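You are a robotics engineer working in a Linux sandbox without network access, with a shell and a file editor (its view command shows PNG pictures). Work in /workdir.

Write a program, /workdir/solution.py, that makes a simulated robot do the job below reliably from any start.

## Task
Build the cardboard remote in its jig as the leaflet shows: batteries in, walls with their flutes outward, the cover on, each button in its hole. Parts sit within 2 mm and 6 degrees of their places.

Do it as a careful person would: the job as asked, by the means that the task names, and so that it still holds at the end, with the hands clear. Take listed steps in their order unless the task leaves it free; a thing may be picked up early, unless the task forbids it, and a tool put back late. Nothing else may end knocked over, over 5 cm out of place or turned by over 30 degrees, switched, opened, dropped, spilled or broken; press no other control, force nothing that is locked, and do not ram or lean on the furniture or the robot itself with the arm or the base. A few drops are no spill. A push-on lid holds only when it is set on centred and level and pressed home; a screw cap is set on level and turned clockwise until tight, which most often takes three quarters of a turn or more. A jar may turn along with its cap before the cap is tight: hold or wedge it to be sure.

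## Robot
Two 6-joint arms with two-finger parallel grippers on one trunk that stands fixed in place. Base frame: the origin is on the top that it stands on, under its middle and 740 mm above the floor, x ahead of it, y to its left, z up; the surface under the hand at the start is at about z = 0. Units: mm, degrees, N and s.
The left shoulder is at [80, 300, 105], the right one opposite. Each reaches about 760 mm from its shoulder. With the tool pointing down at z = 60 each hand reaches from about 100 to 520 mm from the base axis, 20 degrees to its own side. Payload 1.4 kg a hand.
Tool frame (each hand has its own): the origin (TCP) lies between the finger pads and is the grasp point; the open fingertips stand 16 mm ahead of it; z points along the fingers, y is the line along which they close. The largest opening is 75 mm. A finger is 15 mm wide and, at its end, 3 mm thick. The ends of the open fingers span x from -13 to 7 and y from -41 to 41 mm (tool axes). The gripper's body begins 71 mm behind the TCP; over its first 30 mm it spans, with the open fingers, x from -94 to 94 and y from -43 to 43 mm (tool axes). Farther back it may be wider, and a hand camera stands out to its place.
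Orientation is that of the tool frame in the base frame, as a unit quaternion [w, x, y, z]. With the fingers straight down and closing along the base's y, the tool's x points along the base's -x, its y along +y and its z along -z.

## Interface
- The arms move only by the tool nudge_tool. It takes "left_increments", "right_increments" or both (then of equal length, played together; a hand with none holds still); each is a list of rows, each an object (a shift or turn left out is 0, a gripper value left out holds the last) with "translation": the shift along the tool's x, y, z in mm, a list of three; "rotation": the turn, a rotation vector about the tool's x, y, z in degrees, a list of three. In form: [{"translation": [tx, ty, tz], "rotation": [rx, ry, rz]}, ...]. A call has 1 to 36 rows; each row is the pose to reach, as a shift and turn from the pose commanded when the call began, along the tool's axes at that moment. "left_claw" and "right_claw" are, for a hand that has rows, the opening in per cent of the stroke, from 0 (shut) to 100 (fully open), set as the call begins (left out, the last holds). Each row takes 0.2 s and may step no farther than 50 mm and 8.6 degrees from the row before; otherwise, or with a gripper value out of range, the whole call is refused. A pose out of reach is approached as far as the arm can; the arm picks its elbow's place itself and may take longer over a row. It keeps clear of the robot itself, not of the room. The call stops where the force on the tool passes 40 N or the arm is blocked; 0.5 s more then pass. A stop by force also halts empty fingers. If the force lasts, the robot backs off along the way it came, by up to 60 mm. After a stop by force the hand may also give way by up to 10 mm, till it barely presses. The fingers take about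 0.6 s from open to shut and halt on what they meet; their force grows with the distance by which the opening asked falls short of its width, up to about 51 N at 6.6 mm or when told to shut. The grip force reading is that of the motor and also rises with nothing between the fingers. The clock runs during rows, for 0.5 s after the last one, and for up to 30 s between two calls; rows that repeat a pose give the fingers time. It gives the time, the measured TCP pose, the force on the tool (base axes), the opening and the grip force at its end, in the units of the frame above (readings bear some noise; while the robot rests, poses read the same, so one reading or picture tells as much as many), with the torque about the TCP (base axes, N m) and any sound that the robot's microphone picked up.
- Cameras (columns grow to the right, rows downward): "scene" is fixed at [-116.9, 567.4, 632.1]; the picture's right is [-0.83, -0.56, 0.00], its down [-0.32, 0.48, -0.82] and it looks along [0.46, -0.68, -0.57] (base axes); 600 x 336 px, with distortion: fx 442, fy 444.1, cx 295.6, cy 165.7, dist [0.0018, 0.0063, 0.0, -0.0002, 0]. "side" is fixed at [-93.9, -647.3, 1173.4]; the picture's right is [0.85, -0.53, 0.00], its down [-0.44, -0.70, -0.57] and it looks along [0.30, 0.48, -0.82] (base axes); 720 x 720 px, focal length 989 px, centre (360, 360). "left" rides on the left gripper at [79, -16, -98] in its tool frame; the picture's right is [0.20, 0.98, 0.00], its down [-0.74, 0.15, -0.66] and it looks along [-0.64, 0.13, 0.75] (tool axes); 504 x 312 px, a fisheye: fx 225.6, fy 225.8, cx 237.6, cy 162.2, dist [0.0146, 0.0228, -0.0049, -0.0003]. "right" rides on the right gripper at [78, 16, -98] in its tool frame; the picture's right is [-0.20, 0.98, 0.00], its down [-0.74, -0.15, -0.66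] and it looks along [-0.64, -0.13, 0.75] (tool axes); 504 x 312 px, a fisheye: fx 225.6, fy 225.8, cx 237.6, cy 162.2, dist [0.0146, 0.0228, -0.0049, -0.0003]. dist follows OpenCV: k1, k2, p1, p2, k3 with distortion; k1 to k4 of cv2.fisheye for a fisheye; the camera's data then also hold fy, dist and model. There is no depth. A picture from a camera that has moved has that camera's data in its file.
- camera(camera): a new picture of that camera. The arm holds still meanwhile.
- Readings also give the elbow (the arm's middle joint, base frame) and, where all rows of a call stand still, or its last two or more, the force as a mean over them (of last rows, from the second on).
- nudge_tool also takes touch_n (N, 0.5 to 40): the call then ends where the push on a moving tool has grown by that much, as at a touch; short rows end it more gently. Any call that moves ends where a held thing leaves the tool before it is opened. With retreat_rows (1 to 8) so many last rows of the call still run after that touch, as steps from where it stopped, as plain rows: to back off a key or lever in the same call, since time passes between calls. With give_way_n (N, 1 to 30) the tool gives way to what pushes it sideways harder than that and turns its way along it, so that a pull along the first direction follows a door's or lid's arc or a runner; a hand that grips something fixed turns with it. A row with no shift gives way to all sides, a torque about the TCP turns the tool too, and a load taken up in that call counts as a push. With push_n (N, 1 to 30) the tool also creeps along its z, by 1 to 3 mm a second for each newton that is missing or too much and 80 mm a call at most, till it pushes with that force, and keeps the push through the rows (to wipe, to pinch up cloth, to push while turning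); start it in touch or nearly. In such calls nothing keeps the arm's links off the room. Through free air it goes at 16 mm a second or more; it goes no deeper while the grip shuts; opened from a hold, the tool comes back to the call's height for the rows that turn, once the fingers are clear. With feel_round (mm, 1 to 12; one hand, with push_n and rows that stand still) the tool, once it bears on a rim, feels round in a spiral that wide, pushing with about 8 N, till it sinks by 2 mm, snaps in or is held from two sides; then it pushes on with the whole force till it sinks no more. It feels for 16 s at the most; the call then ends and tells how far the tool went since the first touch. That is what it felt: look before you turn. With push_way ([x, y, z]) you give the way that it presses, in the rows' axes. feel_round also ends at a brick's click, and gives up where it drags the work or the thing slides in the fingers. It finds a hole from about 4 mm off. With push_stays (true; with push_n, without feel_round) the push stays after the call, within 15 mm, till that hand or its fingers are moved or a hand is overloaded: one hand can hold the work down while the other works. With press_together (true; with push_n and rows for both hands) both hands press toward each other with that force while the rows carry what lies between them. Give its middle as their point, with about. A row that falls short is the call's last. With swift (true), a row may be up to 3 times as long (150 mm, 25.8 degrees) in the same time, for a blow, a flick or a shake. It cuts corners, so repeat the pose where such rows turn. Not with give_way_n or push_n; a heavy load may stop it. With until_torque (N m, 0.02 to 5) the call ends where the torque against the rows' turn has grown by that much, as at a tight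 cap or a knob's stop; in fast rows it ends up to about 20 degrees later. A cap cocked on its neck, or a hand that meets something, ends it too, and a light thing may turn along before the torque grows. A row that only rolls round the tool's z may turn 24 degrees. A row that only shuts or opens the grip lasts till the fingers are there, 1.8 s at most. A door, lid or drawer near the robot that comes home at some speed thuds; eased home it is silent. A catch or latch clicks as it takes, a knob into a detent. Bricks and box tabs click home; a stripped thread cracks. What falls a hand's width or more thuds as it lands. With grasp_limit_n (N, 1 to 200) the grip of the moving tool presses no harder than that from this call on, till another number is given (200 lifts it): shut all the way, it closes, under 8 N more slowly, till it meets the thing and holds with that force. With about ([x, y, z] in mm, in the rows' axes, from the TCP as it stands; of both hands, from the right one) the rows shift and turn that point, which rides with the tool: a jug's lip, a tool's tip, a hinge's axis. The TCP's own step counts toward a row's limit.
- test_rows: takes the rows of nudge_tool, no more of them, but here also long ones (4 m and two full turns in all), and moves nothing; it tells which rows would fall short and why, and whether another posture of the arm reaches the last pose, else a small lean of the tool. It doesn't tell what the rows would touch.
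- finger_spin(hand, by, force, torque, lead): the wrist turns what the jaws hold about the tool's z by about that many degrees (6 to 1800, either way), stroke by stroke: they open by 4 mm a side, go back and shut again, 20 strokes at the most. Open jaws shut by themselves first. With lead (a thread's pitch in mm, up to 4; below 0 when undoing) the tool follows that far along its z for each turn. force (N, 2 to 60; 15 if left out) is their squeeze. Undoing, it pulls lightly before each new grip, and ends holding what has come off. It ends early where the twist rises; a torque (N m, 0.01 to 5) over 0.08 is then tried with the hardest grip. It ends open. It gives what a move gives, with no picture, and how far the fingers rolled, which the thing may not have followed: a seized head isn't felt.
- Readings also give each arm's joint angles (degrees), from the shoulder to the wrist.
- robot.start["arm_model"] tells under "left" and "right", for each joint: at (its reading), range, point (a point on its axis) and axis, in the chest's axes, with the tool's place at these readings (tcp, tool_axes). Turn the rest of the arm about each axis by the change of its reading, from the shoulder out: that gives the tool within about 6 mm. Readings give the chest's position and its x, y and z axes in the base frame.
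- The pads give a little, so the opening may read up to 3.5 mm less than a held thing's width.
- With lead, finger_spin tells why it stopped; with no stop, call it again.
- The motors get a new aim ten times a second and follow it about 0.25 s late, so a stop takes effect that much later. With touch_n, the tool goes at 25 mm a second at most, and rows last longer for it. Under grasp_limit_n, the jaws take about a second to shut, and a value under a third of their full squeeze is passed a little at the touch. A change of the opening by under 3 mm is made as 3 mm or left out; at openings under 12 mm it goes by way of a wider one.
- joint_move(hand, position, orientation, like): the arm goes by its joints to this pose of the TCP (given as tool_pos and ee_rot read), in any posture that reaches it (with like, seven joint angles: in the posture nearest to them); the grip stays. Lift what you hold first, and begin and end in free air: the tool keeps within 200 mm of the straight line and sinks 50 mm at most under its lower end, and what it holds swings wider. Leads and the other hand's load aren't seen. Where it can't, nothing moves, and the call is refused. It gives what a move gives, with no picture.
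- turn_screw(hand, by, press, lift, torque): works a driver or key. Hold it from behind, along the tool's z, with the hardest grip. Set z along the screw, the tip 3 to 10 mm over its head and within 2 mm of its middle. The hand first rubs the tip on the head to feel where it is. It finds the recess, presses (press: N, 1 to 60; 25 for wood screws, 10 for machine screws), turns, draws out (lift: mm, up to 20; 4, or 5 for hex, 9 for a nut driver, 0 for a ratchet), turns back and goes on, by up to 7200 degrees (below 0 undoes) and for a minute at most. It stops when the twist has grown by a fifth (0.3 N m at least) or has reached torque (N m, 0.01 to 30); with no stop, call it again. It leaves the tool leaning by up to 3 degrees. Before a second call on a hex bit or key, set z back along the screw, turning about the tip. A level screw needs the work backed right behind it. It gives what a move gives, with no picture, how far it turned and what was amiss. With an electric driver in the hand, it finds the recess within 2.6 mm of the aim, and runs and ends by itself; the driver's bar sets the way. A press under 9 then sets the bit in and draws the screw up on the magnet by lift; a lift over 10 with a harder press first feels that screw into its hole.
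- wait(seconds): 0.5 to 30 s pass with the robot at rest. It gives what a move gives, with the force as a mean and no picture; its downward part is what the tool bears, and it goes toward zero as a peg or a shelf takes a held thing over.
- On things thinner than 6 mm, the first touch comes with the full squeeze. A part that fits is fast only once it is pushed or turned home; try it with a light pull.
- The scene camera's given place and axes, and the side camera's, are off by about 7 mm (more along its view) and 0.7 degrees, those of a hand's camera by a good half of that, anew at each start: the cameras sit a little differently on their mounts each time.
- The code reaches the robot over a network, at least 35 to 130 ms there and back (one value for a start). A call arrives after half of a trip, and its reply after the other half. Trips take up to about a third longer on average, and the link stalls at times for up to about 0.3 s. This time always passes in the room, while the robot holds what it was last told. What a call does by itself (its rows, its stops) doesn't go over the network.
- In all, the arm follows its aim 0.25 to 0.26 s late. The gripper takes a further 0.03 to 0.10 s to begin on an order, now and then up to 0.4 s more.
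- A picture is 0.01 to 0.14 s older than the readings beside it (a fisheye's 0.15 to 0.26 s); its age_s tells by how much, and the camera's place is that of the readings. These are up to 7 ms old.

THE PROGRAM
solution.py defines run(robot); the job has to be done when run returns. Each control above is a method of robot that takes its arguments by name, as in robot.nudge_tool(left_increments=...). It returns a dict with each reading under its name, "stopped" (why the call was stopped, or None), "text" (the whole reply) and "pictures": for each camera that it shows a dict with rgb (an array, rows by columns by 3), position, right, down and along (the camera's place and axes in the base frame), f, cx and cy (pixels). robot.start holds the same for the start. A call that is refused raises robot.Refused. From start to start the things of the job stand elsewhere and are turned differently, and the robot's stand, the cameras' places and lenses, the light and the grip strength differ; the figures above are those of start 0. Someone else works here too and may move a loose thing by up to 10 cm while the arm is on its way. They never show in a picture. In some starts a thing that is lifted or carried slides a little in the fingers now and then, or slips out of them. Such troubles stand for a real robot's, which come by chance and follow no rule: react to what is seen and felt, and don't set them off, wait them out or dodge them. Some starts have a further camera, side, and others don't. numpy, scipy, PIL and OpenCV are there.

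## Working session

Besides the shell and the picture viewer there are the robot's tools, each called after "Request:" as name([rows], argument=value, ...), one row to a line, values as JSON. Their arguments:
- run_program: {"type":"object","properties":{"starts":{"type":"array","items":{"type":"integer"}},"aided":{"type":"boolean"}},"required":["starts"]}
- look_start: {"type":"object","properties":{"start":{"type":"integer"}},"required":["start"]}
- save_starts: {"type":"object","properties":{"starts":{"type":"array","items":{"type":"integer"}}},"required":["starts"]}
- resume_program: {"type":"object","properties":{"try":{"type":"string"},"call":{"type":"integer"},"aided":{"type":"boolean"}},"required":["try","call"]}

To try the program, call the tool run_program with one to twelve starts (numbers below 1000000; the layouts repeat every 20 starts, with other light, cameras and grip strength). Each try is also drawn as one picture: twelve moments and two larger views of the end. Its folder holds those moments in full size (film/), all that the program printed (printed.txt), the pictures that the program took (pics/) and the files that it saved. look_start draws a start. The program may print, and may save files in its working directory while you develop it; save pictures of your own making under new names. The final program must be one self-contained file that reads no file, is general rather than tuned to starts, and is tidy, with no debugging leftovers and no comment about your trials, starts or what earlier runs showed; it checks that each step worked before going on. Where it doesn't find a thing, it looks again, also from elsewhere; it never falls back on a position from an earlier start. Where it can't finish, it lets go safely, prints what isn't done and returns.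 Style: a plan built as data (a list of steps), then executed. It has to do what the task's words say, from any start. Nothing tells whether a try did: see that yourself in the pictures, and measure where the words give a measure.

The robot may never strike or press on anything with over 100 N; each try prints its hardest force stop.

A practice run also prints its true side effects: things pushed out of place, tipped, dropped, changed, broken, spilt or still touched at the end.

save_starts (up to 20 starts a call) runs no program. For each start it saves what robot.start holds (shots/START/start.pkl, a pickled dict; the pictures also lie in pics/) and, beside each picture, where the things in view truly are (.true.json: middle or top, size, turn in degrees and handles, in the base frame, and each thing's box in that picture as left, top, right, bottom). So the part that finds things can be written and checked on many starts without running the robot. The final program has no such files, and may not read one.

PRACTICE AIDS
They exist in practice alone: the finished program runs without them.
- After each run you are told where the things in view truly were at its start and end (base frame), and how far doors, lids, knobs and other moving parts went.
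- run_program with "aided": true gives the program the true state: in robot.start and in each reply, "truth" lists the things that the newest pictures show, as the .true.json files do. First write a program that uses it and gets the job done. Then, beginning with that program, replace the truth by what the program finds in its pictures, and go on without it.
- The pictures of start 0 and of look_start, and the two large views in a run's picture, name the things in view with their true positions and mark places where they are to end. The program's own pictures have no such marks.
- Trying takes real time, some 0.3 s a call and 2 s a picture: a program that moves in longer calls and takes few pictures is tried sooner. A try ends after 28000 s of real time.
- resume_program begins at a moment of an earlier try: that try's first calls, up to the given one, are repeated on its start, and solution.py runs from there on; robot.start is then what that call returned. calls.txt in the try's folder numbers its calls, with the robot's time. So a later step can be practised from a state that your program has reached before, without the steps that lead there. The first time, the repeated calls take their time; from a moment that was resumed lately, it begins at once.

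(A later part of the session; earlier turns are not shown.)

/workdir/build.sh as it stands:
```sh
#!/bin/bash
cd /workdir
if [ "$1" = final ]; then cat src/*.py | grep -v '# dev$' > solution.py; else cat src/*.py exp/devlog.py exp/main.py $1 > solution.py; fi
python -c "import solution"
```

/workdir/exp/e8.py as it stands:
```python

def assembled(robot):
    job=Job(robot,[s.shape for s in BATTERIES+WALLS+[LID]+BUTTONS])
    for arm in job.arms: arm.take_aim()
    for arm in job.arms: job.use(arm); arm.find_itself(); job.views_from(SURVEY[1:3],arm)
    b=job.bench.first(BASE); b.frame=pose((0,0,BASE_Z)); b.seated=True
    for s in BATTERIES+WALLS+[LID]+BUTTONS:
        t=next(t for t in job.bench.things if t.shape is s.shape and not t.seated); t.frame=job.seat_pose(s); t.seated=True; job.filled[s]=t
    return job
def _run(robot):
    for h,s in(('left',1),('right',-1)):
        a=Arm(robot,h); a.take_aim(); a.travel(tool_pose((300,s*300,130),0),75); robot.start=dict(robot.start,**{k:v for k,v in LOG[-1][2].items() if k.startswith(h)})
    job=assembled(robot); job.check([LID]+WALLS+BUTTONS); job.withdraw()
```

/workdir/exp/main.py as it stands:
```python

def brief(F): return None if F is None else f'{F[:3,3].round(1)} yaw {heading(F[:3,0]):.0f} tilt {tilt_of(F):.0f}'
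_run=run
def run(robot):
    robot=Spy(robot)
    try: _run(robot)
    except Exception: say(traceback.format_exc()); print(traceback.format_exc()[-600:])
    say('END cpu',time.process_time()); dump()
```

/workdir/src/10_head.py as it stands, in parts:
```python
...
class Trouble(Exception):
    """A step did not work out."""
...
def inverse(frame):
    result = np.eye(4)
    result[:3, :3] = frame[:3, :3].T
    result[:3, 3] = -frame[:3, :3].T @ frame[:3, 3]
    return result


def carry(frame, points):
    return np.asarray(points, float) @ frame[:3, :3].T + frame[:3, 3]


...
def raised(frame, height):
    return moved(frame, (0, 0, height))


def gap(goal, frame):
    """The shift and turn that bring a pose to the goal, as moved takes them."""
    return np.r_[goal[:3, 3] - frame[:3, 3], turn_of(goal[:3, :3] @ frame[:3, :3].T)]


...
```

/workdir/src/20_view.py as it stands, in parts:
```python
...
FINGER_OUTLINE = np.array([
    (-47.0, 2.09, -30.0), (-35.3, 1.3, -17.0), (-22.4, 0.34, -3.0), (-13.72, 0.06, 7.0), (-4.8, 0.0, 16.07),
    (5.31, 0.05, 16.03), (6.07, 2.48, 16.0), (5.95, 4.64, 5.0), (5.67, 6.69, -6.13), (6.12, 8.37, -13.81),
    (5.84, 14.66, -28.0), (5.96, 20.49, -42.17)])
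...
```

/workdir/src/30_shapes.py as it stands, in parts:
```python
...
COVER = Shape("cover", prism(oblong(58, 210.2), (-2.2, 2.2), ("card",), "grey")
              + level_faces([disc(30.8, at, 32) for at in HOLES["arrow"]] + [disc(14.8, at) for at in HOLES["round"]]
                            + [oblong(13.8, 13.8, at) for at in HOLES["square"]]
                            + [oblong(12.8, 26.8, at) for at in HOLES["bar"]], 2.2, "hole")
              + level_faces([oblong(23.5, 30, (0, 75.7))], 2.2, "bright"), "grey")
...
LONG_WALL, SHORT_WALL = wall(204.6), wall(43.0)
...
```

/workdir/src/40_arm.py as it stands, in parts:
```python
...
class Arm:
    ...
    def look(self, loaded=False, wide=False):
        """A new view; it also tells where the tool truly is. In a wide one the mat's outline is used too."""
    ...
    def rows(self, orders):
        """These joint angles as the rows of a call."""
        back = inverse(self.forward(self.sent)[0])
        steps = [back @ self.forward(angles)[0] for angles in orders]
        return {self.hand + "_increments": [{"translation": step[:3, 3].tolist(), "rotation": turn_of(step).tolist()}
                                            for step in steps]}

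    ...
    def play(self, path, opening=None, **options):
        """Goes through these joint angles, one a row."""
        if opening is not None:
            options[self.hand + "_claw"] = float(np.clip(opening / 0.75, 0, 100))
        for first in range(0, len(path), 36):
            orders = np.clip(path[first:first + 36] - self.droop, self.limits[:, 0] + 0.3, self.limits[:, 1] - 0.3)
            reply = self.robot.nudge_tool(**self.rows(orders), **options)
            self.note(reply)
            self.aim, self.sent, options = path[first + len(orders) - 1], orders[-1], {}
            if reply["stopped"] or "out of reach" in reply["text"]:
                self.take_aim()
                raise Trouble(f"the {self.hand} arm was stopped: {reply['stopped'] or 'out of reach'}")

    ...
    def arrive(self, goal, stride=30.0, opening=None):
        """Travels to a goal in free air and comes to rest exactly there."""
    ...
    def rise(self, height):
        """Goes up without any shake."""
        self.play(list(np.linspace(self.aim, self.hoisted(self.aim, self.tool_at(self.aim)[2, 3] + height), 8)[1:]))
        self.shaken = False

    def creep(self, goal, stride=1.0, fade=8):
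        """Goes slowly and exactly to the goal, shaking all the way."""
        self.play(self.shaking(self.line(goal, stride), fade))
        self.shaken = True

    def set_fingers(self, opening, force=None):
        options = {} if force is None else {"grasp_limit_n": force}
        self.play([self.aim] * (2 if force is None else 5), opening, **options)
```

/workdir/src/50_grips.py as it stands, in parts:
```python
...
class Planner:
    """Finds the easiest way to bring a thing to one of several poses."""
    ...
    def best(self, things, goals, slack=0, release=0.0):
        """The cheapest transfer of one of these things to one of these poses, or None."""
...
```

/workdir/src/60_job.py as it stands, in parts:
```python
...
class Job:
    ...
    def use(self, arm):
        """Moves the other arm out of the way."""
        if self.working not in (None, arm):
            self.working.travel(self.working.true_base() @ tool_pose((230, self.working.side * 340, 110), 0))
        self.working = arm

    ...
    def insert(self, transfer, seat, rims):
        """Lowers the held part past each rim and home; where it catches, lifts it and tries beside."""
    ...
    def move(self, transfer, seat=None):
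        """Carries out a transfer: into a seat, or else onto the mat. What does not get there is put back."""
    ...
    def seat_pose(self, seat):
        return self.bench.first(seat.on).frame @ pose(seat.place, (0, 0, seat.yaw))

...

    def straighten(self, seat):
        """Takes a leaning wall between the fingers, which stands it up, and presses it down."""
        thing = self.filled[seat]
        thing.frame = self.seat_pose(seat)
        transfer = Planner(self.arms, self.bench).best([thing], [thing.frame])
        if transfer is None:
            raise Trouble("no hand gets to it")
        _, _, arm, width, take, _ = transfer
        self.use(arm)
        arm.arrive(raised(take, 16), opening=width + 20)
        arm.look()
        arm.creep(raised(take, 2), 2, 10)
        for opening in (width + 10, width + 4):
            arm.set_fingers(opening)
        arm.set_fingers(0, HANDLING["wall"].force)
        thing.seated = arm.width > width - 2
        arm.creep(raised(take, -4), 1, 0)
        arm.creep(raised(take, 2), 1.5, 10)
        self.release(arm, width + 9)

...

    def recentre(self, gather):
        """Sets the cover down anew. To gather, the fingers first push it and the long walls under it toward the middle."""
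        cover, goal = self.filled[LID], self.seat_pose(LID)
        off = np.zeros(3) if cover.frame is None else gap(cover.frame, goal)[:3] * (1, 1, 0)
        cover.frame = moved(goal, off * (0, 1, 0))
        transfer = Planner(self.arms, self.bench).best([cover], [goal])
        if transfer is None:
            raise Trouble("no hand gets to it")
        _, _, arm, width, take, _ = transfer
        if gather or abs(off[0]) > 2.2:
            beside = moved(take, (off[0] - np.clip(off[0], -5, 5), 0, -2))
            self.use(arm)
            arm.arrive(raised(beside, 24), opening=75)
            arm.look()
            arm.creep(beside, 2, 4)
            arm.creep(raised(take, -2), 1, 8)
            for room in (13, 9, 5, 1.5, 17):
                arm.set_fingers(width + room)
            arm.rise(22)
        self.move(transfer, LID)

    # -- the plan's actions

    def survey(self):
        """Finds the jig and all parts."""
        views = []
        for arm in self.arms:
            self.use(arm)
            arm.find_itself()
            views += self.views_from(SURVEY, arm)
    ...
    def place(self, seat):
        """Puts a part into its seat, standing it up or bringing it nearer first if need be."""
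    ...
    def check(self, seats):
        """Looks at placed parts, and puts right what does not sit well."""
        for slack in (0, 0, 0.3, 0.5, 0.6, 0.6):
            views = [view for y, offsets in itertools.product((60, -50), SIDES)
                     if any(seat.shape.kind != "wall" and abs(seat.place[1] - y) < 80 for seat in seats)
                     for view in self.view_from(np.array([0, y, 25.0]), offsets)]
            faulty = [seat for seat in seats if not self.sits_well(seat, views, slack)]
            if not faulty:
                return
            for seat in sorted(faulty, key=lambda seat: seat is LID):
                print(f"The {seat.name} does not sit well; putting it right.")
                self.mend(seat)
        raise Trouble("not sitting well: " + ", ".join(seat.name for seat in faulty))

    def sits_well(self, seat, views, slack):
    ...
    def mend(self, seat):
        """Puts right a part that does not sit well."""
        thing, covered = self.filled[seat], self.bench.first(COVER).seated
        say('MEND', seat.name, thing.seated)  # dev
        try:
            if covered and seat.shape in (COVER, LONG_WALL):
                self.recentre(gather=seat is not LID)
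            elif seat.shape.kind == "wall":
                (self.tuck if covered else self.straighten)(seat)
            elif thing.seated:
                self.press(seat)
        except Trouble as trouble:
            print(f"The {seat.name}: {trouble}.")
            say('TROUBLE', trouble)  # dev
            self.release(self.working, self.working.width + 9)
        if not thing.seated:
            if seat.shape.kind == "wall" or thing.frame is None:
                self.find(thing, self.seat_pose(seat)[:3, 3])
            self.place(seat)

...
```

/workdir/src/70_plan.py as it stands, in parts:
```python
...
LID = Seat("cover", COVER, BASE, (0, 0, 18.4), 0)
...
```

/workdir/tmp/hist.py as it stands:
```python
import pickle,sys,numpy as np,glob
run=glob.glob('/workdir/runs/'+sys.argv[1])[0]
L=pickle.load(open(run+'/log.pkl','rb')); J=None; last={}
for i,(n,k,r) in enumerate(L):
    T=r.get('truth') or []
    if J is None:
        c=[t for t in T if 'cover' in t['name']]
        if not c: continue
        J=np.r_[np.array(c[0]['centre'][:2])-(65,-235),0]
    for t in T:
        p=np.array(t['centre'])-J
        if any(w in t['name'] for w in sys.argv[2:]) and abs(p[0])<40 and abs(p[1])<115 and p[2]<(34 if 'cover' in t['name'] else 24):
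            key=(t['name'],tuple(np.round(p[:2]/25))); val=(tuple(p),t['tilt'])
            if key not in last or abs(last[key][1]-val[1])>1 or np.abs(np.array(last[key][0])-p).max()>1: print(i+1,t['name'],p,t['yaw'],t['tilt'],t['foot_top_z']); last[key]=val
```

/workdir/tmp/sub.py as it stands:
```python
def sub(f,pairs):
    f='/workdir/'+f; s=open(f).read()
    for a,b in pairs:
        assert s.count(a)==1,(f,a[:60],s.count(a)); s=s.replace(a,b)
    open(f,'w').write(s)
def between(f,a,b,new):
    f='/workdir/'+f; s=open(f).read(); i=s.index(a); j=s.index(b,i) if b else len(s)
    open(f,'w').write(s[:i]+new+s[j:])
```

```bash
cd /workdir; grep -v 'REPLY test_rows\|measure .* button\|lean short' runs/021_start227/say.txt | cut -c1-150 | sed -n '3,60p'; python - <<'E'
import pickle,numpy as np
L=pickle.load(open('runs/021_start227/log.pkl','rb'))
J=np.array([339,145,0]); last=None
for i,(n,k,r) in enumerate(L):
    if n!='nudge_tool': continue
    c=[(int(t['centre'][0]-J[0]),t['tilt']) for t in r.get('truth') or [] if 'cover' in t['name'] or 'long' in t['name']]
    if c!=last: print(i+1,list(k.values()),r.get('left_gripper_width'),c)
    last=c
E
```

```text
[37 v7 t1996] measure cover [ 0.28 -0.72 -0.24  0.07 -0.74  0.15] 0.75
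[39 v8 t2000] lean far long wall 7.5 0.56 000000000000000000011346666553100000 [ 16. -71. 180.]
[41 v9 t2002] lean near long wall 3.25 0.07 000000000000000000000000000000000000 [-19. -68. 179.]
[45 v11 t2007] MEND far long wall True
[55 v12 t2032] ==== cover left 23 from [ 0.  -0.7 32.9] yaw 0 tilt 0 to [ 0.   0.  32.9] yaw 0 tilt 0 lean 0 yaw -90
[57 v13 t2037] follow [-1.72  0.06  0.02  0.12  0.03  0.17] 0.72 True
[59 v14 t2042] follow [ 0.06  0.06  0.03 -0.21  0.12 -0.05] 0.74 True
[59 v14 t2042] at [ 0.63 -0.3   0.21  0.16 -0.12  0.25]
[60 v14 t2048] SHUT AGAIN 61.9
[64 v15 t2059] shut 61.9 58.000000000000036 [ 1.06 -0.44  0.93  0.21 -0.09  0.25]
[64 v15 t2059] TROUBLE the fingers did not get it
[75 v19 t2077] measure cover [-2.66 -0.76 -0.15  0.1   0.08  0.18] 0.76
[77 v20 t2081] lean far long wall 4.75 0.63 000000000000011245666664200000000000 [ 17. -72. 182.]
[79 v21 t2083] lean near long wall 6.5 0.06 000000000000000000000000000000000000 [-18. -68. 180.]
[83 v23 t2088] MEND far long wall True
[93 v24 t2113] ==== cover left 23 from [ 0.  -0.8 32.9] yaw 0 tilt 0 to [ 0.   0.  32.9] yaw 0 tilt 0 lean 0 yaw -90
[95 v25 t2118] follow [-1.76 -0.28 -0.01  0.11 -0.41  0.  ] 0.72 True
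[97 v26 t2123] follow [-0.02 -0.01 -0.02 -0.19  0.03 -0.04] 0.74 True
[97 v26 t2123] at [-0.25 -0.37 -0.33  0.17  0.18 -0.16]
[98 v26 t2130] SHUT AGAIN 61.9
[102 v27 t2140] shut 61.9 58.000000000000036 [ 1.01 -1.31  0.61  0.09  0.3  -0.29]
[102 v27 t2140] TROUBLE the fingers did not get it
[105 v27 t2144] MEND cover True
[105 v27 t2144] ==== cover left 23 from [ 0.  -1.  32.9] yaw 0 tilt 0 to [ 0.   0.  32.9] yaw 0 tilt 0 lean 0 yaw -90
[107 v28 t2149] follow [-3.05 -0.    0.01  0.16 -0.31  0.06] 0.73 True
[109 v29 t2154] follow [ 0.02  0.06 -0.01 -0.15  0.04 -0.07] 0.75 True
[109 v29 t2154] at [-0.05 -0.14 -1.14  0.11  0.08 -0.12]
[110 v29 t2161] SHUT AGAIN 61.9
[114 v30 t2171] shut 61.9 58.000000000000036 [ 0.24 -0.33 -0.42  0.33  0.18 -0.3 ]
[114 v30 t2171] TROUBLE the fingers did not get it
[125 v34 t2189] measure cover [-4.87 -0.84 -0.07  0.06 -0.09  0.21] 0.76
[127 v35 t2193] lean far long wall 2.5 0.58 000000001123566666431000000000000000 [ 17. -72. 182.]
[129 v36 t2195] lean near long wall 8.75 0.06 000000000000000000000000000000000000 [-18. -68. 178.]
[133 v38 t2200] MEND cover True
[143 v39 t2225] ==== cover left 23 from [ 0.  -0.8 32.9] yaw 0 tilt 0 to [ 0.   0.  32.9] yaw 0 tilt 0 lean 0 yaw -90
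[145 v40 t2229] follow [-0.59 -0.47 -0.01  0.09 -0.17 -0.06] 0.73 True
[147 v41 t2234] follow [-0.08 -0.01 -0.02 -0.19  0.15 -0.06] 0.75 True
[147 v41 t2234] at [-0.01  0.79  0.34  0.09 -0.08  0.05]
[148 v41 t2241] SHUT AGAIN 61.7
[152 v42 t2252] shut 61.7 58.000000000000036 [-0.16  1.09  1.15  0.31 -0.03  0.05]
[152 v42 t2252] TROUBLE the fingers did not get it
[163 v46 t2270] measure cover [-3.77 -1.28  0.03  0.04  0.    0.09] 0.74
[165 v47 t2274] lean far long wall 3.25 0.58 000000000011235666654200000000000000 [ 17. -71. 182.]
[167 v48 t2275] lean near long wall 7.75 0.06 000000000000000000000000000000000000 [-19. -68. 179.]
[171 v50 t2281] MEND cover True
[181 v51 t2306] ==== cover left 23 from [ 0.  -1.3 32.9] yaw 0 tilt 0 to [ 0.   0.  32.9] yaw 0 tilt 0 lean 0 yaw -90
[183 v52 t2310] follow [-1.05 -0.08  0.02  0.1   0.49  0.08] 0.72 True
[185 v53 t2315] follow [-0.04  0.02  0.02 -0.11  0.58 -0.06] 0.74 True
[185 v53 t2315] at [-0.01  0.4   0.06  0.1  -0.55  0.17]
[186 v53 t2322] SHUT AGAIN 61.9
[190 v54 t2332] shut 61.9 58.000000000000036 [-0.2  -0.16  0.55  0.16 -0.47 -0.05]
[190 v54 t2332] TROUBLE the fingers did not get it
[201 v58 t2351] measure cover [-3.05 -1.27 -0.01  0.1   0.62  0.07] 0.75
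[203 v59 t2354] lean far long wall 4.0 0.61 000000000000113467766542000000000000 [ 17. -72. 182.]
[205 v60 t2356] lean near long wall 7.0 0.06 000000000000000000000000000000000000 [-18. -67. 180.]
[209 v62 t2362] MEND cover True
[219 v63 t2386] ==== cover left 23 from [ 0.  -1.3 32.9] yaw 0 tilt 0 to [ 0.   0.  32.9] yaw 0 tilt 0 lean 0 yaw -90
[221 v64 t2391] follow [-1.35  0.09  0.01  0.13 -0.03  0.69] 0.73 True
2 [7, 100.0] 75.0 [(27, 24), (-25, 0), (0, 0)]
51 [2, 89.33333333333337] 66.0 [(27, 21), (-25, 2), (-1, 0)]
52 [2, 84.00000000000004] 63.1 [(26, 18), (-25, 4), (-2, 0)]
53 [2, 79.33333333333339] 62.1 [(26, 17), (-25, 4), (-2, 0)]
54 [2, 100.0] 75.0 [(26, 18), (-25, 4), (-2, 0)]
55 [7] 75.0 [(26, 18), (-25, 3), (-2, 0)]
60 [5, 14, 0.0] 61.9 [(26, 13), (-25, 9), (-3, 0)]
61 [2, 86.93333333333334] 64.9 [(26, 13), (-25, 9), (-3, 1)]
63 [5, 14, 0.0] 61.9 [(26, 15), (-25, 7), (-2, 0)]
65 [2, 86.93333333333334] 64.8 [(26, 14), (-25, 7), (-3, 1)]
90 [2, 84.00000000000004] 63.1 [(26, 15), (-25, 7), (-2, 0)]
91 [2, 79.33333333333339] 61.9 [(26, 18), (-25, 3), (-1, 0)]
92 [2, 100.0] 75.0 [(26, 18), (-25, 3), (-2, 0)]
98 [5, 14, 0.0] 61.9 [(25, 10), (-26, 12), (-4, 0)]
99 [2, 86.93333333333334] 64.8 [(26, 11), (-26, 12), (-4, 1)]
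101 [5, 14, 0.0] 61.9 [(26, 14), (-25, 8), (-3, 0)]
103 [2, 86.93333333333334] 64.8 [(26, 14), (-25, 8), (-3, 1)]
110 [5, 14, 0.0] 61.9 [(25, 7), (-26, 20), (-5, 0)]
111 [2, 86.93333333333334] 64.9 [(25, 7), (-26, 20), (-5, 1)]
113 [5, 14, 0.0] 61.9 [(25, 8), (-26, 19), (-5, 0)]
115 [2, 86.93333333333334] 64.8 [(25, 8), (-26, 20), (-5, 1)]
140 [2, 84.00000000000004] 62.7 [(26, 16), (-26, 10), (-2, 1)]
141 [2, 79.33333333333339] 61.7 [(26, 23), (-25, 0), (0, 1)]
142 [2, 100.0] 74.6 [(26, 24), (-25, 0), (0, 0)]
148 [5, 14, 0.0] 61.7 [(26, 17), (-26, 4), (-2, 0)]
149 [2, 86.66666666666667] 64.8 [(26, 20), (-26, 4), (-2, 0)]
150 [11] 64.8 [(26, 18), (-26, 3), (-2, 0)]
151 [5, 14, 0.0] 61.7 [(26, 16), (-26, 5), (-3, 0)]
153 [2, 86.66666666666667] 64.8 [(25, 12), (-26, 10), (-4, 1)]
178 [2, 84.00000000000004] 64.6 [(26, 20), (-26, 4), (-2, 0)]
179 [2, 79.33333333333339] 61.7 [(26, 22), (-25, 0), (-1, 0)]
180 [2, 100.0] 74.6 [(26, 21), (-25, 0), (-1, 0)]
186 [5, 14, 0.0] 61.9 [(26, 16), (-26, 5), (-3, 0)]
187 [2, 86.93333333333334] 64.8 [(26, 19), (-26, 5), (-3, 0)]
188 [10] 64.8 [(26, 17), (-26, 5), (-3, 0)]
189 [5, 14, 0.0] 61.9 [(25, 15), (-26, 7), (-3, 0)]
191 [2, 86.93333333333334] 64.8 [(25, 15), (-26, 7), (-3, 1)]
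216 [2, 84.00000000000004] 62.7 [(26, 20), (-25, 3), (-2, 0)]
217 [2, 79.33333333333339] 61.4 [(26, 19), (-25, 4), (-1, 0)]
218 [2, 100.0] 75.0 [(26, 20), (-25, 5), (-1, 0)]
224 [5, 14, 0.0] 62.1 [(26, 15), (-26, 6), (-3, 0)]
225 [2, 87.2] 64.9 [(26, 17), (-26, 6), (-3, 0)]
226 [10] 64.9 [(26, 16), (-26, 5), (-3, 0)]
227 [5, 14, 0.0] 61.9 [(25, 14), (-26, 7), (-3, 0)]
229 [2, 86.93333333333334] 64.9 [(25, 15), (-26, 7), (-3, 1)]
253 [2, 89.33333333333337] 66.0 [(26, 19), (-26, 4), (-2, 0)]
254 [2, 84.00000000000004] 63.1 [(26, 23), (-25, 0), (-1, 0)]
255 [2, 79.33333333333339] 60.0 [(25, 14), (-25, 0), (1, 1)]
262 [5, 14, 0.0] 57.8 [(26, 16), (-25, 2), (2, 0)]
264 [6] 57.8 [(24, 0), (-25, 0), (-1, 0)]
266 [12] 57.8 [(24, 0), (-25, 0), (0, 0)]
268 [10] 57.8 [(24, 0), (-25, 0), (1, 0)]
270 [11] 57.8 [(24, 0), (-25, 0), (-1, 0)]
272 [11] 57.8 [(24, 1), (-25, 0), (0, 0)]
274 [2, 81.46666666666665] 60.9 [(24, 0), (-25, 0), (0, 0)]
```

```bash
cd /workdir; grep -H 'MEND .*wall' runs/01[6-9]*/say.txt runs/020*/say.txt | cut -c1-120; python - <<'E'
import sys; sys.path.insert(0,'tmp')
from sub import *
between('src/60_job.py','    def recentre(self, gather):',"    # -- the plan's actions",'''    def shift_cover(self, seat):
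        """Takes up the cover and sets it down in this seat. Where a wall might be pinched too, the grip is shallow."""
        cover = self.filled[LID]
        lying = self.seat_pose(LID) if cover.frame is None else cover.frame
        transfer = self.seated_grip(LID)
        take, cover.frame = lying @ inverse(cover.frame) @ transfer.take, lying
        if seat is not LID or abs(gap(lying, transfer.goal)[0]) > 2.5:
            take = raised(take, transfer.goal[2, 3] - 1.2 - carry(take, FINGER_OUTLINE * (1, 0, 1))[:, 2].min())
        self.move(transfer._replace(take=take, goal=self.seat_pose(seat)), seat)

    def gather(self, seat):
        """Stands up a long wall that leans out from under the cover: the cover is laid over it, and both are pushed in."""
        self.shift_cover(LID._replace(place=(4.0 * np.sign(seat.place[0]), *LID.place[1:])))
        _, _, arm, width, take, _ = self.seated_grip(LID)
        arm.arrive(raised(take, 24), opening=width + 17)
        arm.look()
        arm.creep(raised(take, -2), 2, 8)
        for room in (13, 9, 5, 0, 9):
            arm.set_fingers(width + room)
        arm.rise(22)

''')
sub('src/60_job.py',[('''            if covered and seat.shape in (COVER, LONG_WALL):
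                self.recentre(gather=seat is not LID)
            elif seat.shape.kind == "wall":
                (self.tuck if covered else self.straighten)(seat)
''','''            if seat.shape.kind == "wall" and not covered:
                self.straighten(seat)
            elif seat.shape.kind == "wall":
                (self.gather if seat.shape is LONG_WALL else self.tuck)(seat)
            elif seat is LID and covered:
                self.shift_cover(seat)
'''),
('''    def straighten(self, seat):
        """Takes a leaning wall between the fingers, which stands it up, and presses it down."""
        thing = self.filled[seat]
        thing.frame = self.seat_pose(seat)
        transfer = Planner(self.arms, self.bench).best([thing], [thing.frame])
        if transfer is None:
            raise Trouble("no hand gets to it")
        _, _, arm, width, take, _ = transfer
''','''    def seated_grip(self, seat):
        """How to take hold of a part that is in its seat."""
        thing = self.filled[seat]
        thing.frame = self.seat_pose(seat)
        transfer = Planner(self.arms, self.bench).best([thing], [thing.frame])
        if transfer is None:
            raise Trouble("no hand gets to it")
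        return transfer

    def straighten(self, seat):
        """Takes a leaning wall between the fingers, which stands it up, and presses it down."""
        _, thing, arm, width, take, _ = self.seated_grip(seat)
'''),
('''        for slack in (0, 0, 0.3, 0.5, 0.6, 0.6):
            views''','''        faulty = []
        for slack in (0, 0, 0.3, 0.5, 0.6, 0.6, 0.6):
            for seat in sorted(faulty, key=lambda seat: seat is not LID):
                print(f"The {seat.name} does not sit well; putting it right.")
                self.mend(seat)
            views'''),
('''                return
            for seat in sorted(faulty, key=lambda seat: seat is LID):
                print(f"The {seat.name} does not sit well; putting it right.")
                self.mend(seat)
''','''                return
''')])
E
./build.sh exp/e8.py; sed -n '/    def check/,$p' src/60_job.py
```

```text
runs/020_start223/say.txt:[334 v112 t652] MEND short wall by the pad True
runs/020_start227/say.txt:[883 v291 t1943] MEND far long wall True
    def check(self, seats):
        """Looks at placed parts, and puts right what does not sit well."""
        faulty = []
        for slack in (0, 0, 0.3, 0.5, 0.6, 0.6, 0.6):
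            for seat in sorted(faulty, key=lambda seat: seat is not LID):
                print(f"The {seat.name} does not sit well; putting it right.")
                self.mend(seat)
            views = [view for y, offsets in itertools.product((60, -50), SIDES)
                     if any(seat.shape.kind != "wall" and abs(seat.place[1] - y) < 80 for seat in seats)
                     for view in self.view_from(np.array([0, y, 25.0]), offsets)]
            faulty = [seat for seat in seats if not self.sits_well(seat, views, slack)]
            if not faulty:
                return
        raise Trouble("not sitting well: " + ", ".join(seat.name for seat in faulty))

    def sits_well(self, seat, views, slack):
        """Whether a part sits well. Its pose is noted, and whether it counts as seated at all."""
        if seat.shape.kind == "wall":
            return abs(self.wall_lean(seat)) < 1.8 + slack
        thing = self.filled[seat]
        thing.frame, off = self.measure(seat, views)
        aside, tilt = np.linalg.norm(off[:2]) + np.radians(abs(off[5])) * 0.7 * seat.shape.half.max(), np.linalg.norm(off[3:5])
        if aside < (1.0 if seat is LID else 1.8) + slack and off[2] < 1.8 + slack and max(tilt, abs(off[5])) < 5:
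            thing.frame = moved(thing.frame, -off[:3] * UP, -off[3:] * (1, 1, 0))
            return True
        buttoned = any(other.on is COVER and self.filled[other].seated for other in self.filled)
        thing.seated = (off[2] < 1.8 or buttoned) if seat is LID else 1 < off[2] < 9 and aside < 2
        return False

    def mend(self, seat):
        """Puts right a part that does not sit well."""
        thing, covered = self.filled[seat], self.bench.first(COVER).seated
        say('MEND', seat.name, thing.seated)  # dev
        try:
            if seat.shape.kind == "wall" and not covered:
                self.straighten(seat)
            elif seat.shape.kind == "wall":
                (self.gather if seat.shape is LONG_WALL else self.tuck)(seat)
            elif seat is LID and covered:
                self.shift_cover(seat)
            elif thing.seated:
                self.press(seat)
        except Trouble as trouble:
            print(f"The {seat.name}: {trouble}.")
            say('TROUBLE', trouble)  # dev
            self.release(self.working, self.working.width + 9)
        if not thing.seated:
            if seat.shape.kind == "wall" or thing.frame is None:
                self.find(thing, self.seat_pose(seat)[:3, 3])
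            self.place(seat)

    def withdraw(self):
        self.use(None)
```

```bash
cd /workdir && python - <<'E'
import sys; sys.path.insert(0,'tmp')
from sub import *
sub('src/60_job.py',[('''        lying = self.seat_pose(LID) if cover.frame is None else cover.frame
        transfer = self.seated_grip(LID)
''','''        lying, transfer = cover.frame, self.seated_grip(LID)
'''),
('''        _, _, arm, width, take, _ = self.seated_grip(LID)
''','''        _, _, arm, width, take, _ = self.seated_grip(LID)
        self.use(arm)
'''),
(''' else 1 < off[2] < 9 and aside < 2
''',''' else 1 < off[2] < 9 and aside < 2
        if thing.seated and thing.frame is None:
            thing.frame = self.seat_pose(seat)
''')])
sub('src/40_arm.py',[('''            reply = self.robot.nudge_tool(**self.rows(orders), **options)
''','''            try:
                reply = self.robot.nudge_tool(**self.rows(orders), **options)
            except self.robot.Refused as refusal:
                raise Trouble(f"the {self.hand} arm refused a move: {refusal}") from refusal
''')])
E
./build.sh exp/e8.py
```

```text
(no output)
```

Request:
resume_program(try="020_start227", call=882, aided=true)

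```text
start 227: the program ran to its end; ended at 2144 s after 118 calls; force stops 0; side effects: none; picture: runs/022_start227/film.png
truly, at the start (base frame, mm): long wall middle [399.0, 380.0, 21.0], turned 90.0 degrees; long wall middle [334.0, 380.0, 21.0], turned -90.0 degrees; short wall middle [254.0, 395.0, 21.0], turned 0.0 degrees; short wall middle [254.0, 455.0, 21.0], turned 180.0 degrees; battery middle [274.0, 315.0, 16.0], turned -134.0 degrees; battery middle [226.0, 315.0, 16.0], turned -134.0 degrees; keypad cover middle [404.0, -90.0, 20.0], turned -90.0 degrees; round button middle [328.0, -101.0, 18.0], turned -32.0 degrees; round button middle [270.0, 58.0, 18.0], turned -31.0 degrees; arrow button middle [248.0, -7.0, 18.0], turned 58.0 degrees; square button middle [291.0, -39.0, 18.0], turned 40.0 degrees; square button middle [297.0, 14.0, 18.0], turned 82.0 degrees; square button middle [324.0, -177.0, 18.0], turned -90.0 degrees; square button middle [267.0, 177.0, 18.0], turned -168.0 degrees; bar button middle [456.0, -122.0, 18.0], turned -64.0 degrees; bar button middle [246.0, 220.0, 18.0], turned 104.0 degrees
truly, at the end (base frame, mm): long wall middle [364.0, 146.0, 20.0], turned 90.0 degrees; long wall middle [315.0, 145.0, 20.0], turned -90.0 degrees; short wall middle [340.0, 45.0, 20.0], turned 0.0 degrees; short wall middle [340.0, 246.0, 20.0], turned 180.0 degrees; keypad cover middle [339.0, 145.0, 30.0], turned -90.0 degrees; round button middle [350.0, 65.0, 31.0], turned -112.0 degrees; round button middle [328.0, 65.0, 31.0], turned 1.0 degrees; arrow button middle [339.0, 94.0, 31.0], turned -90.0 degrees; square button middle [350.0, 125.0, 31.0], turned 90.0 degrees; square button middle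 [328.0, 125.0, 31.0], turned 90.0 degrees; square button middle [350.0, 146.0, 31.0], turned 0.0 degrees; square button middle [328.0, 146.0, 31.0], turned -90.0 degrees; bar button middle [350.0, 174.0, 31.0], turned -90.0 degrees; bar button middle [328.0, 174.0, 31.0], turned 90.0 degrees; remote board middle [319.0, 145.0, 10.0], turned -90.0 degrees; remote back middle [340.0, 145.0, 15.0], turned -90.0 degrees
The far long wall does not sit well; putting it right.
The cover does not sit well; putting it right.
```

```bash
cd /workdir; python tmp/res.py 022; python tmp/hist.py 020_start233 battery 'short wall' | tail -5;  python tmp/hist.py 020_start234 'short wall' | tail -4
```

```text
022_start227 [118 v40 t2144] END cpu 16.81839 lowers 2 pushed 0 worst 1.3 OK []
      [45 v11 t2007] MEND far long wall True
      [84 v25 t2081] MEND cover True
710 battery [-10.  69.  20.] -99.0 90 [15.0, 25.0]
711 battery [ 9. 69. 20.] -99.0 90 [15.0, 25.0]
711 battery [-10.  69.  20.] -99.0 90 [15.0, 25.0]
712 battery [ 9. 69. 20.] -99.0 90 [15.0, 25.0]
712 battery [-10.  69.  20.] -99.0 90 [15.0, 25.0]
655 short wall [   0. -100.   20.] 0.0 2 [9.0, 31.0]
657 short wall [   0. -100.   20.] 0.0 0 [9.0, 31.0]
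894 short wall [   0. -100.   20.] 0.0 3 [9.0, 31.0]
896 short wall [   0. -100.   20.] 0.0 0 [9.0, 31.0]
```

Request:
resume_program(try="020_start227", call=925, aided=true)

```text
start 227: the program ran to its end; ended at 2168 s after 77 calls; force stops 0; side effects: none; picture: runs/023_start227/film.png
truly, at the start (base frame, mm): long wall middle [399.0, 380.0, 21.0], turned 90.0 degrees; long wall middle [334.0, 380.0, 21.0], turned -90.0 degrees; short wall middle [254.0, 395.0, 21.0], turned 0.0 degrees; short wall middle [254.0, 455.0, 21.0], turned 180.0 degrees; battery middle [274.0, 315.0, 16.0], turned -134.0 degrees; battery middle [226.0, 315.0, 16.0], turned -134.0 degrees; keypad cover middle [404.0, -90.0, 20.0], turned -90.0 degrees; round button middle [328.0, -101.0, 18.0], turned -32.0 degrees; round button middle [270.0, 58.0, 18.0], turned -31.0 degrees; arrow button middle [248.0, -7.0, 18.0], turned 58.0 degrees; square button middle [291.0, -39.0, 18.0], turned 40.0 degrees; square button middle [297.0, 14.0, 18.0], turned 82.0 degrees; square button middle [324.0, -177.0, 18.0], turned -90.0 degrees; square button middle [267.0, 177.0, 18.0], turned -168.0 degrees; bar button middle [456.0, -122.0, 18.0], turned -64.0 degrees; bar button middle [246.0, 220.0, 18.0], turned 104.0 degrees
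truly, at the end (base frame, mm): long wall middle [363.0, 146.0, 20.0], turned 90.0 degrees; long wall middle [314.0, 145.0, 20.0], turned -90.0 degrees; short wall middle [339.0, 45.0, 20.0], turned 0.0 degrees; short wall middle [339.0, 246.0, 20.0], turned -180.0 degrees; keypad cover middle [339.0, 145.0, 30.0], turned -90.0 degrees; round button middle [350.0, 65.0, 31.0], turned -113.0 degrees; round button middle [328.0, 65.0, 31.0], turned 0.0 degrees; arrow button middle [339.0, 94.0, 31.0], turned -90.0 degrees; square button middle [350.0, 125.0, 31.0], turned 90.0 degrees; square button middle [328.0, 125.0, 31.0], turned 90.0 degrees; square button middle [350.0, 146.0, 31.0], turned 0.0 degrees; square button middle [328.0, 146.0, 31.0], turned -90.0 degrees; bar button middle [350.0, 174.0, 31.0], turned -90.0 degrees; bar button middle [328.0, 174.0, 31.0], turned 90.0 degrees; remote board middle [319.0, 145.0, 10.0], turned -90.0 degrees; remote back middle [339.0, 145.0, 15.0], turned -90.0 degrees
The cover does not sit well; putting it right.
```

```bash
cd /workdir; python tmp/res.py 023; python - <<'E'
import pickle,numpy as np
L=pickle.load(open('runs/020_start234/log.pkl','rb'))
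S=[(i,t) for i,(n,k,r) in enumerate(L) for t in r.get('truth') or [] if t['name']=='short wall' and t['centre'][1]>0]
print(len(L),S[-1])
E
cat src/20_view.py | sed -n '1,79p;140,262p'
```

```text
023_start227 [77 v25 t2168] END cpu 10.549673 lowers 1 pushed 0 worst 1.1 OK []
      [45 v11 t2106] MEND cover True
923 (922, {'name': 'short wall', 'centre': [289.0, 46.0, 20.0], 'size': [43.0, 4.0, 22.0], 'yaw': -180.0, 'tilt': 0, 'foot_top_z': [9.0, 31.0]})
# ---------------------------------------------------------------- pictures

def sample(image, pixels):
    """The image's values at these (column, row) places, of any array shape."""
    flat = np.asarray(pixels, np.float32).reshape(-1, 2)
    padded = np.zeros((-(-len(flat) // 1024) * 1024, 2), np.float32)
    padded[:len(flat)] = flat
    values = cv2.remap(image, padded.reshape(-1, 1024, 2), None, cv2.INTER_LINEAR,
                       borderMode=cv2.BORDER_REPLICATE)
    return values.reshape(len(padded), -1)[:len(flat)].reshape(pixels.shape[:-1] + image.shape[2:])


class View:
    """A hand camera's picture and the pose that it was taken from."""

    def __init__(self, picture, frame):
        self.rgb = np.asarray(picture["rgb"], np.float32)
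        self.focal = np.array([picture["f"], picture.get("fy", picture["f"])], float)
        self.centre = np.array([picture["cx"], picture["cy"]], float)
        self.bend = np.r_[np.asarray(picture["dist"], float)[3::-1], 1.0]
        self.frame = frame
        self.on_grid = False
        self.clear = self.paints = None

    @property
    def eye(self):
        return self.frame[:3, 3]

    def project(self, points):
        local = (np.asarray(points, float) - self.eye) @ self.frame[:3, :3]
        radius = np.hypot(local[..., 0], local[..., 1]) + 1e-12
        angle = np.arctan2(radius, local[..., 2])
        scale = angle * np.polyval(self.bend, np.minimum(angle, 1.6) ** 2) / radius
        return local[..., :2] * scale[..., None] * self.focal + self.centre

    def rays(self, pixels):
        """Unit vectors through these pixels, in the camera's axes."""
        flat = (np.asarray(pixels, float) - self.centre) / self.focal
        radius = np.hypot(flat[..., 0], flat[..., 1]) + 1e-12
        angle = radius
        for _ in range(8):
            angle = radius / np.polyval(self.bend, angle ** 2)
        return np.concatenate([flat * (np.sin(angle) / radius)[..., None], np.cos(angle)[..., None]], -1)

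    def ground(self, pixels, height):
        """Where the rays through these pixels meet the level plane at that height."""
        rays = self.rays(pixels) @ self.frame[:3, :3].T
        return self.eye + rays * ((height - self.eye[2]) / np.minimum(rays[..., 2:], -1e-3))

    def shows(self, pixels, margin=3):
        size = np.array(self.rgb.shape[1::-1])
        within = np.linalg.norm((pixels - self.centre) / self.focal, axis=-1) < 1.15 - margin / self.focal[0]
        return within & (pixels >= margin).all(-1) & (pixels < size - 1 - margin).all(-1)


def mat_green(rgb):
    red, green, blue = np.moveaxis(rgb, -1, 0)
    return (green > 1.3 * red) & (green > 0.95 * blue) & (blue > 0.95 * red) & (green > 20)


def grid_points(view):
    """Points on the mat's lines: their rays, the normals of the lines' planes, and weights."""
    green = mat_green(cv2.GaussianBlur(view.rgb, (0, 0), 1.0))
    green = cv2.erode(green.astype(np.uint8), np.ones((5, 5), np.uint8)) > 0
    light = np.log(view.rgb.sum(2) + 30)
    dx, dy, dxx, dxy, dyy = (ndimage.gaussian_filter(light, 1.1, order=order, truncate=5)
                             for order in ((0, 1), (1, 0), (0, 2), (1, 1), (2, 0)))
    crest = green * np.maximum(-(dxx + dyy), 0)
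    angle = 0.5 * np.arctan2(-cv2.GaussianBlur(2 * dxy * crest, (0, 0), 2.0),
                             -cv2.GaussianBlur((dxx - dyy) * crest, (0, 0), 2.0))
    nx, ny = np.cos(angle), np.sin(angle)
    curve = dxx * nx * nx + 2 * dxy * nx * ny + dyy * ny * ny
    offset = -(dx * nx + dy * ny) / np.minimum(curve, -1e-6)
    found = green & (curve < -0.012) & (np.abs(offset) < 0.55) & (np.abs(dxx + dyy - curve) < -0.5 * curve)
    across = np.stack([nx[found], ny[found]], 1)
    pixels = np.argwhere(found)[:, ::-1] + across * offset[found][:, None]
    rays = view.rays(pixels)
    planes = unit(np.cross(rays, view.rays(pixels + 0.5 * across[:, ::-1] * (-1, 1))))
    steep = rays @ view.frame[2, :3] < -0.4
def place_on_mat(view):
    """Shifts a view that is locked to the grid by whole squares, so that mat and red pad lie right, if it can tell."""
    xs, ys = np.meshgrid(np.arange(-400, 401, 10.0), np.arange(-400, 401, 10.0))
    cells = np.stack([xs.ravel(), ys.ravel()], 1) + np.round(view.eye[:2] / 10) * 10 + 5
    pixels = view.project(np.c_[cells, np.full(len(cells), MAT_Z)])
    seen = view.shows(pixels) & (sample(view.clear, pixels) > 0.5)
    cells, rgb = cells[seen], sample(cv2.GaussianBlur(view.rgb, (0, 0), 1.0), pixels[seen])
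    green = mat_green(rgb)
    red = (rgb[:, 0] > 2.0 * rgb[:, 1]) & (rgb[:, 0] > 50)
    scores = {}
    for shift in itertools.product(np.arange(-240, 241, GRID), np.arange(-400, 401, GRID)):
        x, y = (cells + shift).T
        mat = (x > MAT_X[0]) & (x < MAT_X[1]) & (y > MAT_Y[0]) & (y < MAT_Y[1])
        base = (np.abs(x) < 30) & (np.abs(y) < 110)
        scores[shift] = (2 * (green & mat & ~base).sum() - (~green & mat & ~base).sum() + (red & base).sum())
    rival, shift = sorted(scores, key=scores.get)[-2:]
    sure = scores[shift] > max(green.sum(), 150, scores[rival] + 25)
    if sure:
        view.frame = moved(view.frame, (*shift, 0))
    return sure


# ---------------------------------------------------------------- the hand as its camera sees it

MOUNTS = {"left": pose((78.7, -16.2, -97.85), (-34.335, -27.958, 74.71)),
          "right": pose((78.7, 16.2, -97.85), (-29.505, -36.24, 96.81))}

# A finger's outline in the tool's frame, y counted from its pad: the back edge, the tip, the outer front edge.
FINGER_OUTLINE = np.array([
    (-47.0, 2.09, -30.0), (-35.3, 1.3, -17.0), (-22.4, 0.34, -3.0), (-13.72, 0.06, 7.0), (-4.8, 0.0, 16.07),
    (5.31, 0.05, 16.03), (6.07, 2.48, 16.0), (5.95, 4.64, 5.0), (5.67, 6.69, -6.13), (6.12, 8.37, -13.81),
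    (5.84, 14.66, -28.0), (5.96, 20.49, -42.17)])
# Its sections: z, the back edge's x, the pad's y and the outer face's y.
FINGER_SECTIONS = np.array([(16, -10, 0, 2.6), (5, -16, 0, 4.7), (-14, -33, 1, 8.5), (-30, -47, 2, 15.5),
                            (-48, -78, 3, 24), (-71, -94, 3, 30)], float)
FINGER_FRONT = 6.0


def finger_points(width, step):
    """Points along both fingers' outlines, the outlines' directions there, and each point's side."""
    points, ways, sides = [], [], []
    for side in (1, -1):
        corners = (FINGER_OUTLINE + (0, width / 2, 0)) * (1, side, 1)
        for start, end in zip(corners[:-1], corners[1:]):
            count = max(2, int(np.linalg.norm(end - start) / step))
            points += [start + (end - start) * (k + 0.5) / count for k in range(count)]
            ways += [unit(end - start)] * count
            sides += [side] * count
    return np.array(points), np.array(ways), np.array(sides)


def edge_normals(view, points, ways):
    pixels = view.project(points)
    return pixels, unit(view.project(points + 0.1 * ways) - pixels)[..., ::-1] * (1, -1)


def peak_offsets(strength, preference, offsets):
    """For each row, the offset of the peak that is preferred most, and its strength."""
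    inner = strength[:, 2:-2]
    is_peak = (inner >= strength[:, 1:-3]) & (inner > strength[:, 3:-1])
    score = np.where(is_peak, preference[:, 2:-2], -np.inf)
    rows, best = np.arange(len(strength)), score.argmax(1) + 2
    before, top, after = (strength[rows, best + k] for k in (-2, 0, 2))
    shift = np.clip(0.5 * (before - after) / np.minimum(before - 2 * top + after, -1e-9), -0.5, 0.5)
    return offsets[best] + 2 * (offsets[1] - offsets[0]) * shift, top * is_peak.any(1)


def find_mount(hand, shots):
    """The camera's pose on the hand, from (picture, opening) pairs, and the share of outline that fits."""
    views = [View(picture, MOUNTS[hand]) for picture, _ in shots]
    greys = [cv2.GaussianBlur(view.rgb.max(2), (0, 0), 0.6) for view in views]
    outlines = [finger_points(width, 1.5) for _, width in shots]

    def outline(index, change):
        points, ways, sides = outlines[index]
        views[index].frame = moved(MOUNTS[hand], change[:3], change[3:])
        pixels, normals = edge_normals(views[index], points, ways)
        return pixels, normals * sides[:, None]

    change = np.zeros(6)
    for spacing in (2.0, 1.0):
        shifts = spacing * np.array(list(itertools.product(range(-6, 7), repeat=3)))
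        score = np.zeros(len(shifts))
        for index, grey in enumerate(greys):
            light = np.log(cv2.GaussianBlur(grey, (0, 0), 1.5) + 20)
            normals = outline(index, change)[1]
            pixels = views[index].project(outlines[index][0] - shifts[:, None])
            score += np.minimum(sample(light, pixels + 2.5 * normals) - sample(light, pixels - 2.5 * normals), 0.5).sum(1)
        change[:3] += shifts[score.argmax()]
    prior = np.array([4, 4, 4, 0.25, 0.25, 0.25]) ** -2.0
    for reach in (4, 3, 2, 2, 2):
        offsets = np.arange(-reach - 2, reach + 2.01, 0.25)
        normal, pull, fits = np.diag(prior), -prior * change, []
        for index, grey in enumerate(greys):
            pixels, normals = outline(index, change)
            profile = sample(grey, pixels[:, None] + normals[:, None] * offsets[:, None])
            rise = profile[:, 12:-4] - profile[:, 4:-12]
            error, strength = peak_offsets(rise, rise / (profile[:, :-16] + 15), offsets[8:-8])
            slope = np.stack([((outline(index, change + 0.01 * e)[0] - pixels) * normals).sum(1) / 0.01
                              for e in np.eye(6)], 1)
            weighted = slope.T * (strength > 10) / (1 + (4 * error / reach) ** 2) ** 2 / 0.4 ** 2
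            normal, pull = normal + weighted @ slope, pull + weighted @ error
            fits.append((strength > 10) & (np.abs(error) < 0.6))
        change += np.linalg.solve(normal, pull)
    return moved(MOUNTS[hand], change[:3], change[3:]), np.concatenate(fits).mean()


def finger_pieces(width):
    """Both fingers as convex pieces, each given by its corners in the tool's frame."""
    rings = [[(x, y + width / 2, z) for x in (back, FINGER_FRONT) for y in (pad, outer)]
             for z, back, pad, outer in FINGER_SECTIONS]
    return [np.array(lower + upper) * (1, side, 1) for side in (1, -1) for lower, upper in zip(rings[:-1], rings[1:])]


def clear_of_hand(view, tool, width):
    """A mask of the pixels that the hand does not cover."""
    mask = np.ones(view.rgb.shape[:2], np.uint8)
    palm = np.array(list(itertools.product((-60, 8), np.linspace(-70, 70, 9), (-62, -90))))
    for corners in finger_pieces(width) + [palm]:
        cv2.fillConvexPoly(mask, cv2.convexHull(np.round(view.project(carry(tool, corners))).astype(np.int32)), 0)
    return cv2.erode(mask, np.ones((3, 3), np.uint8)).astype(np.float32)
```

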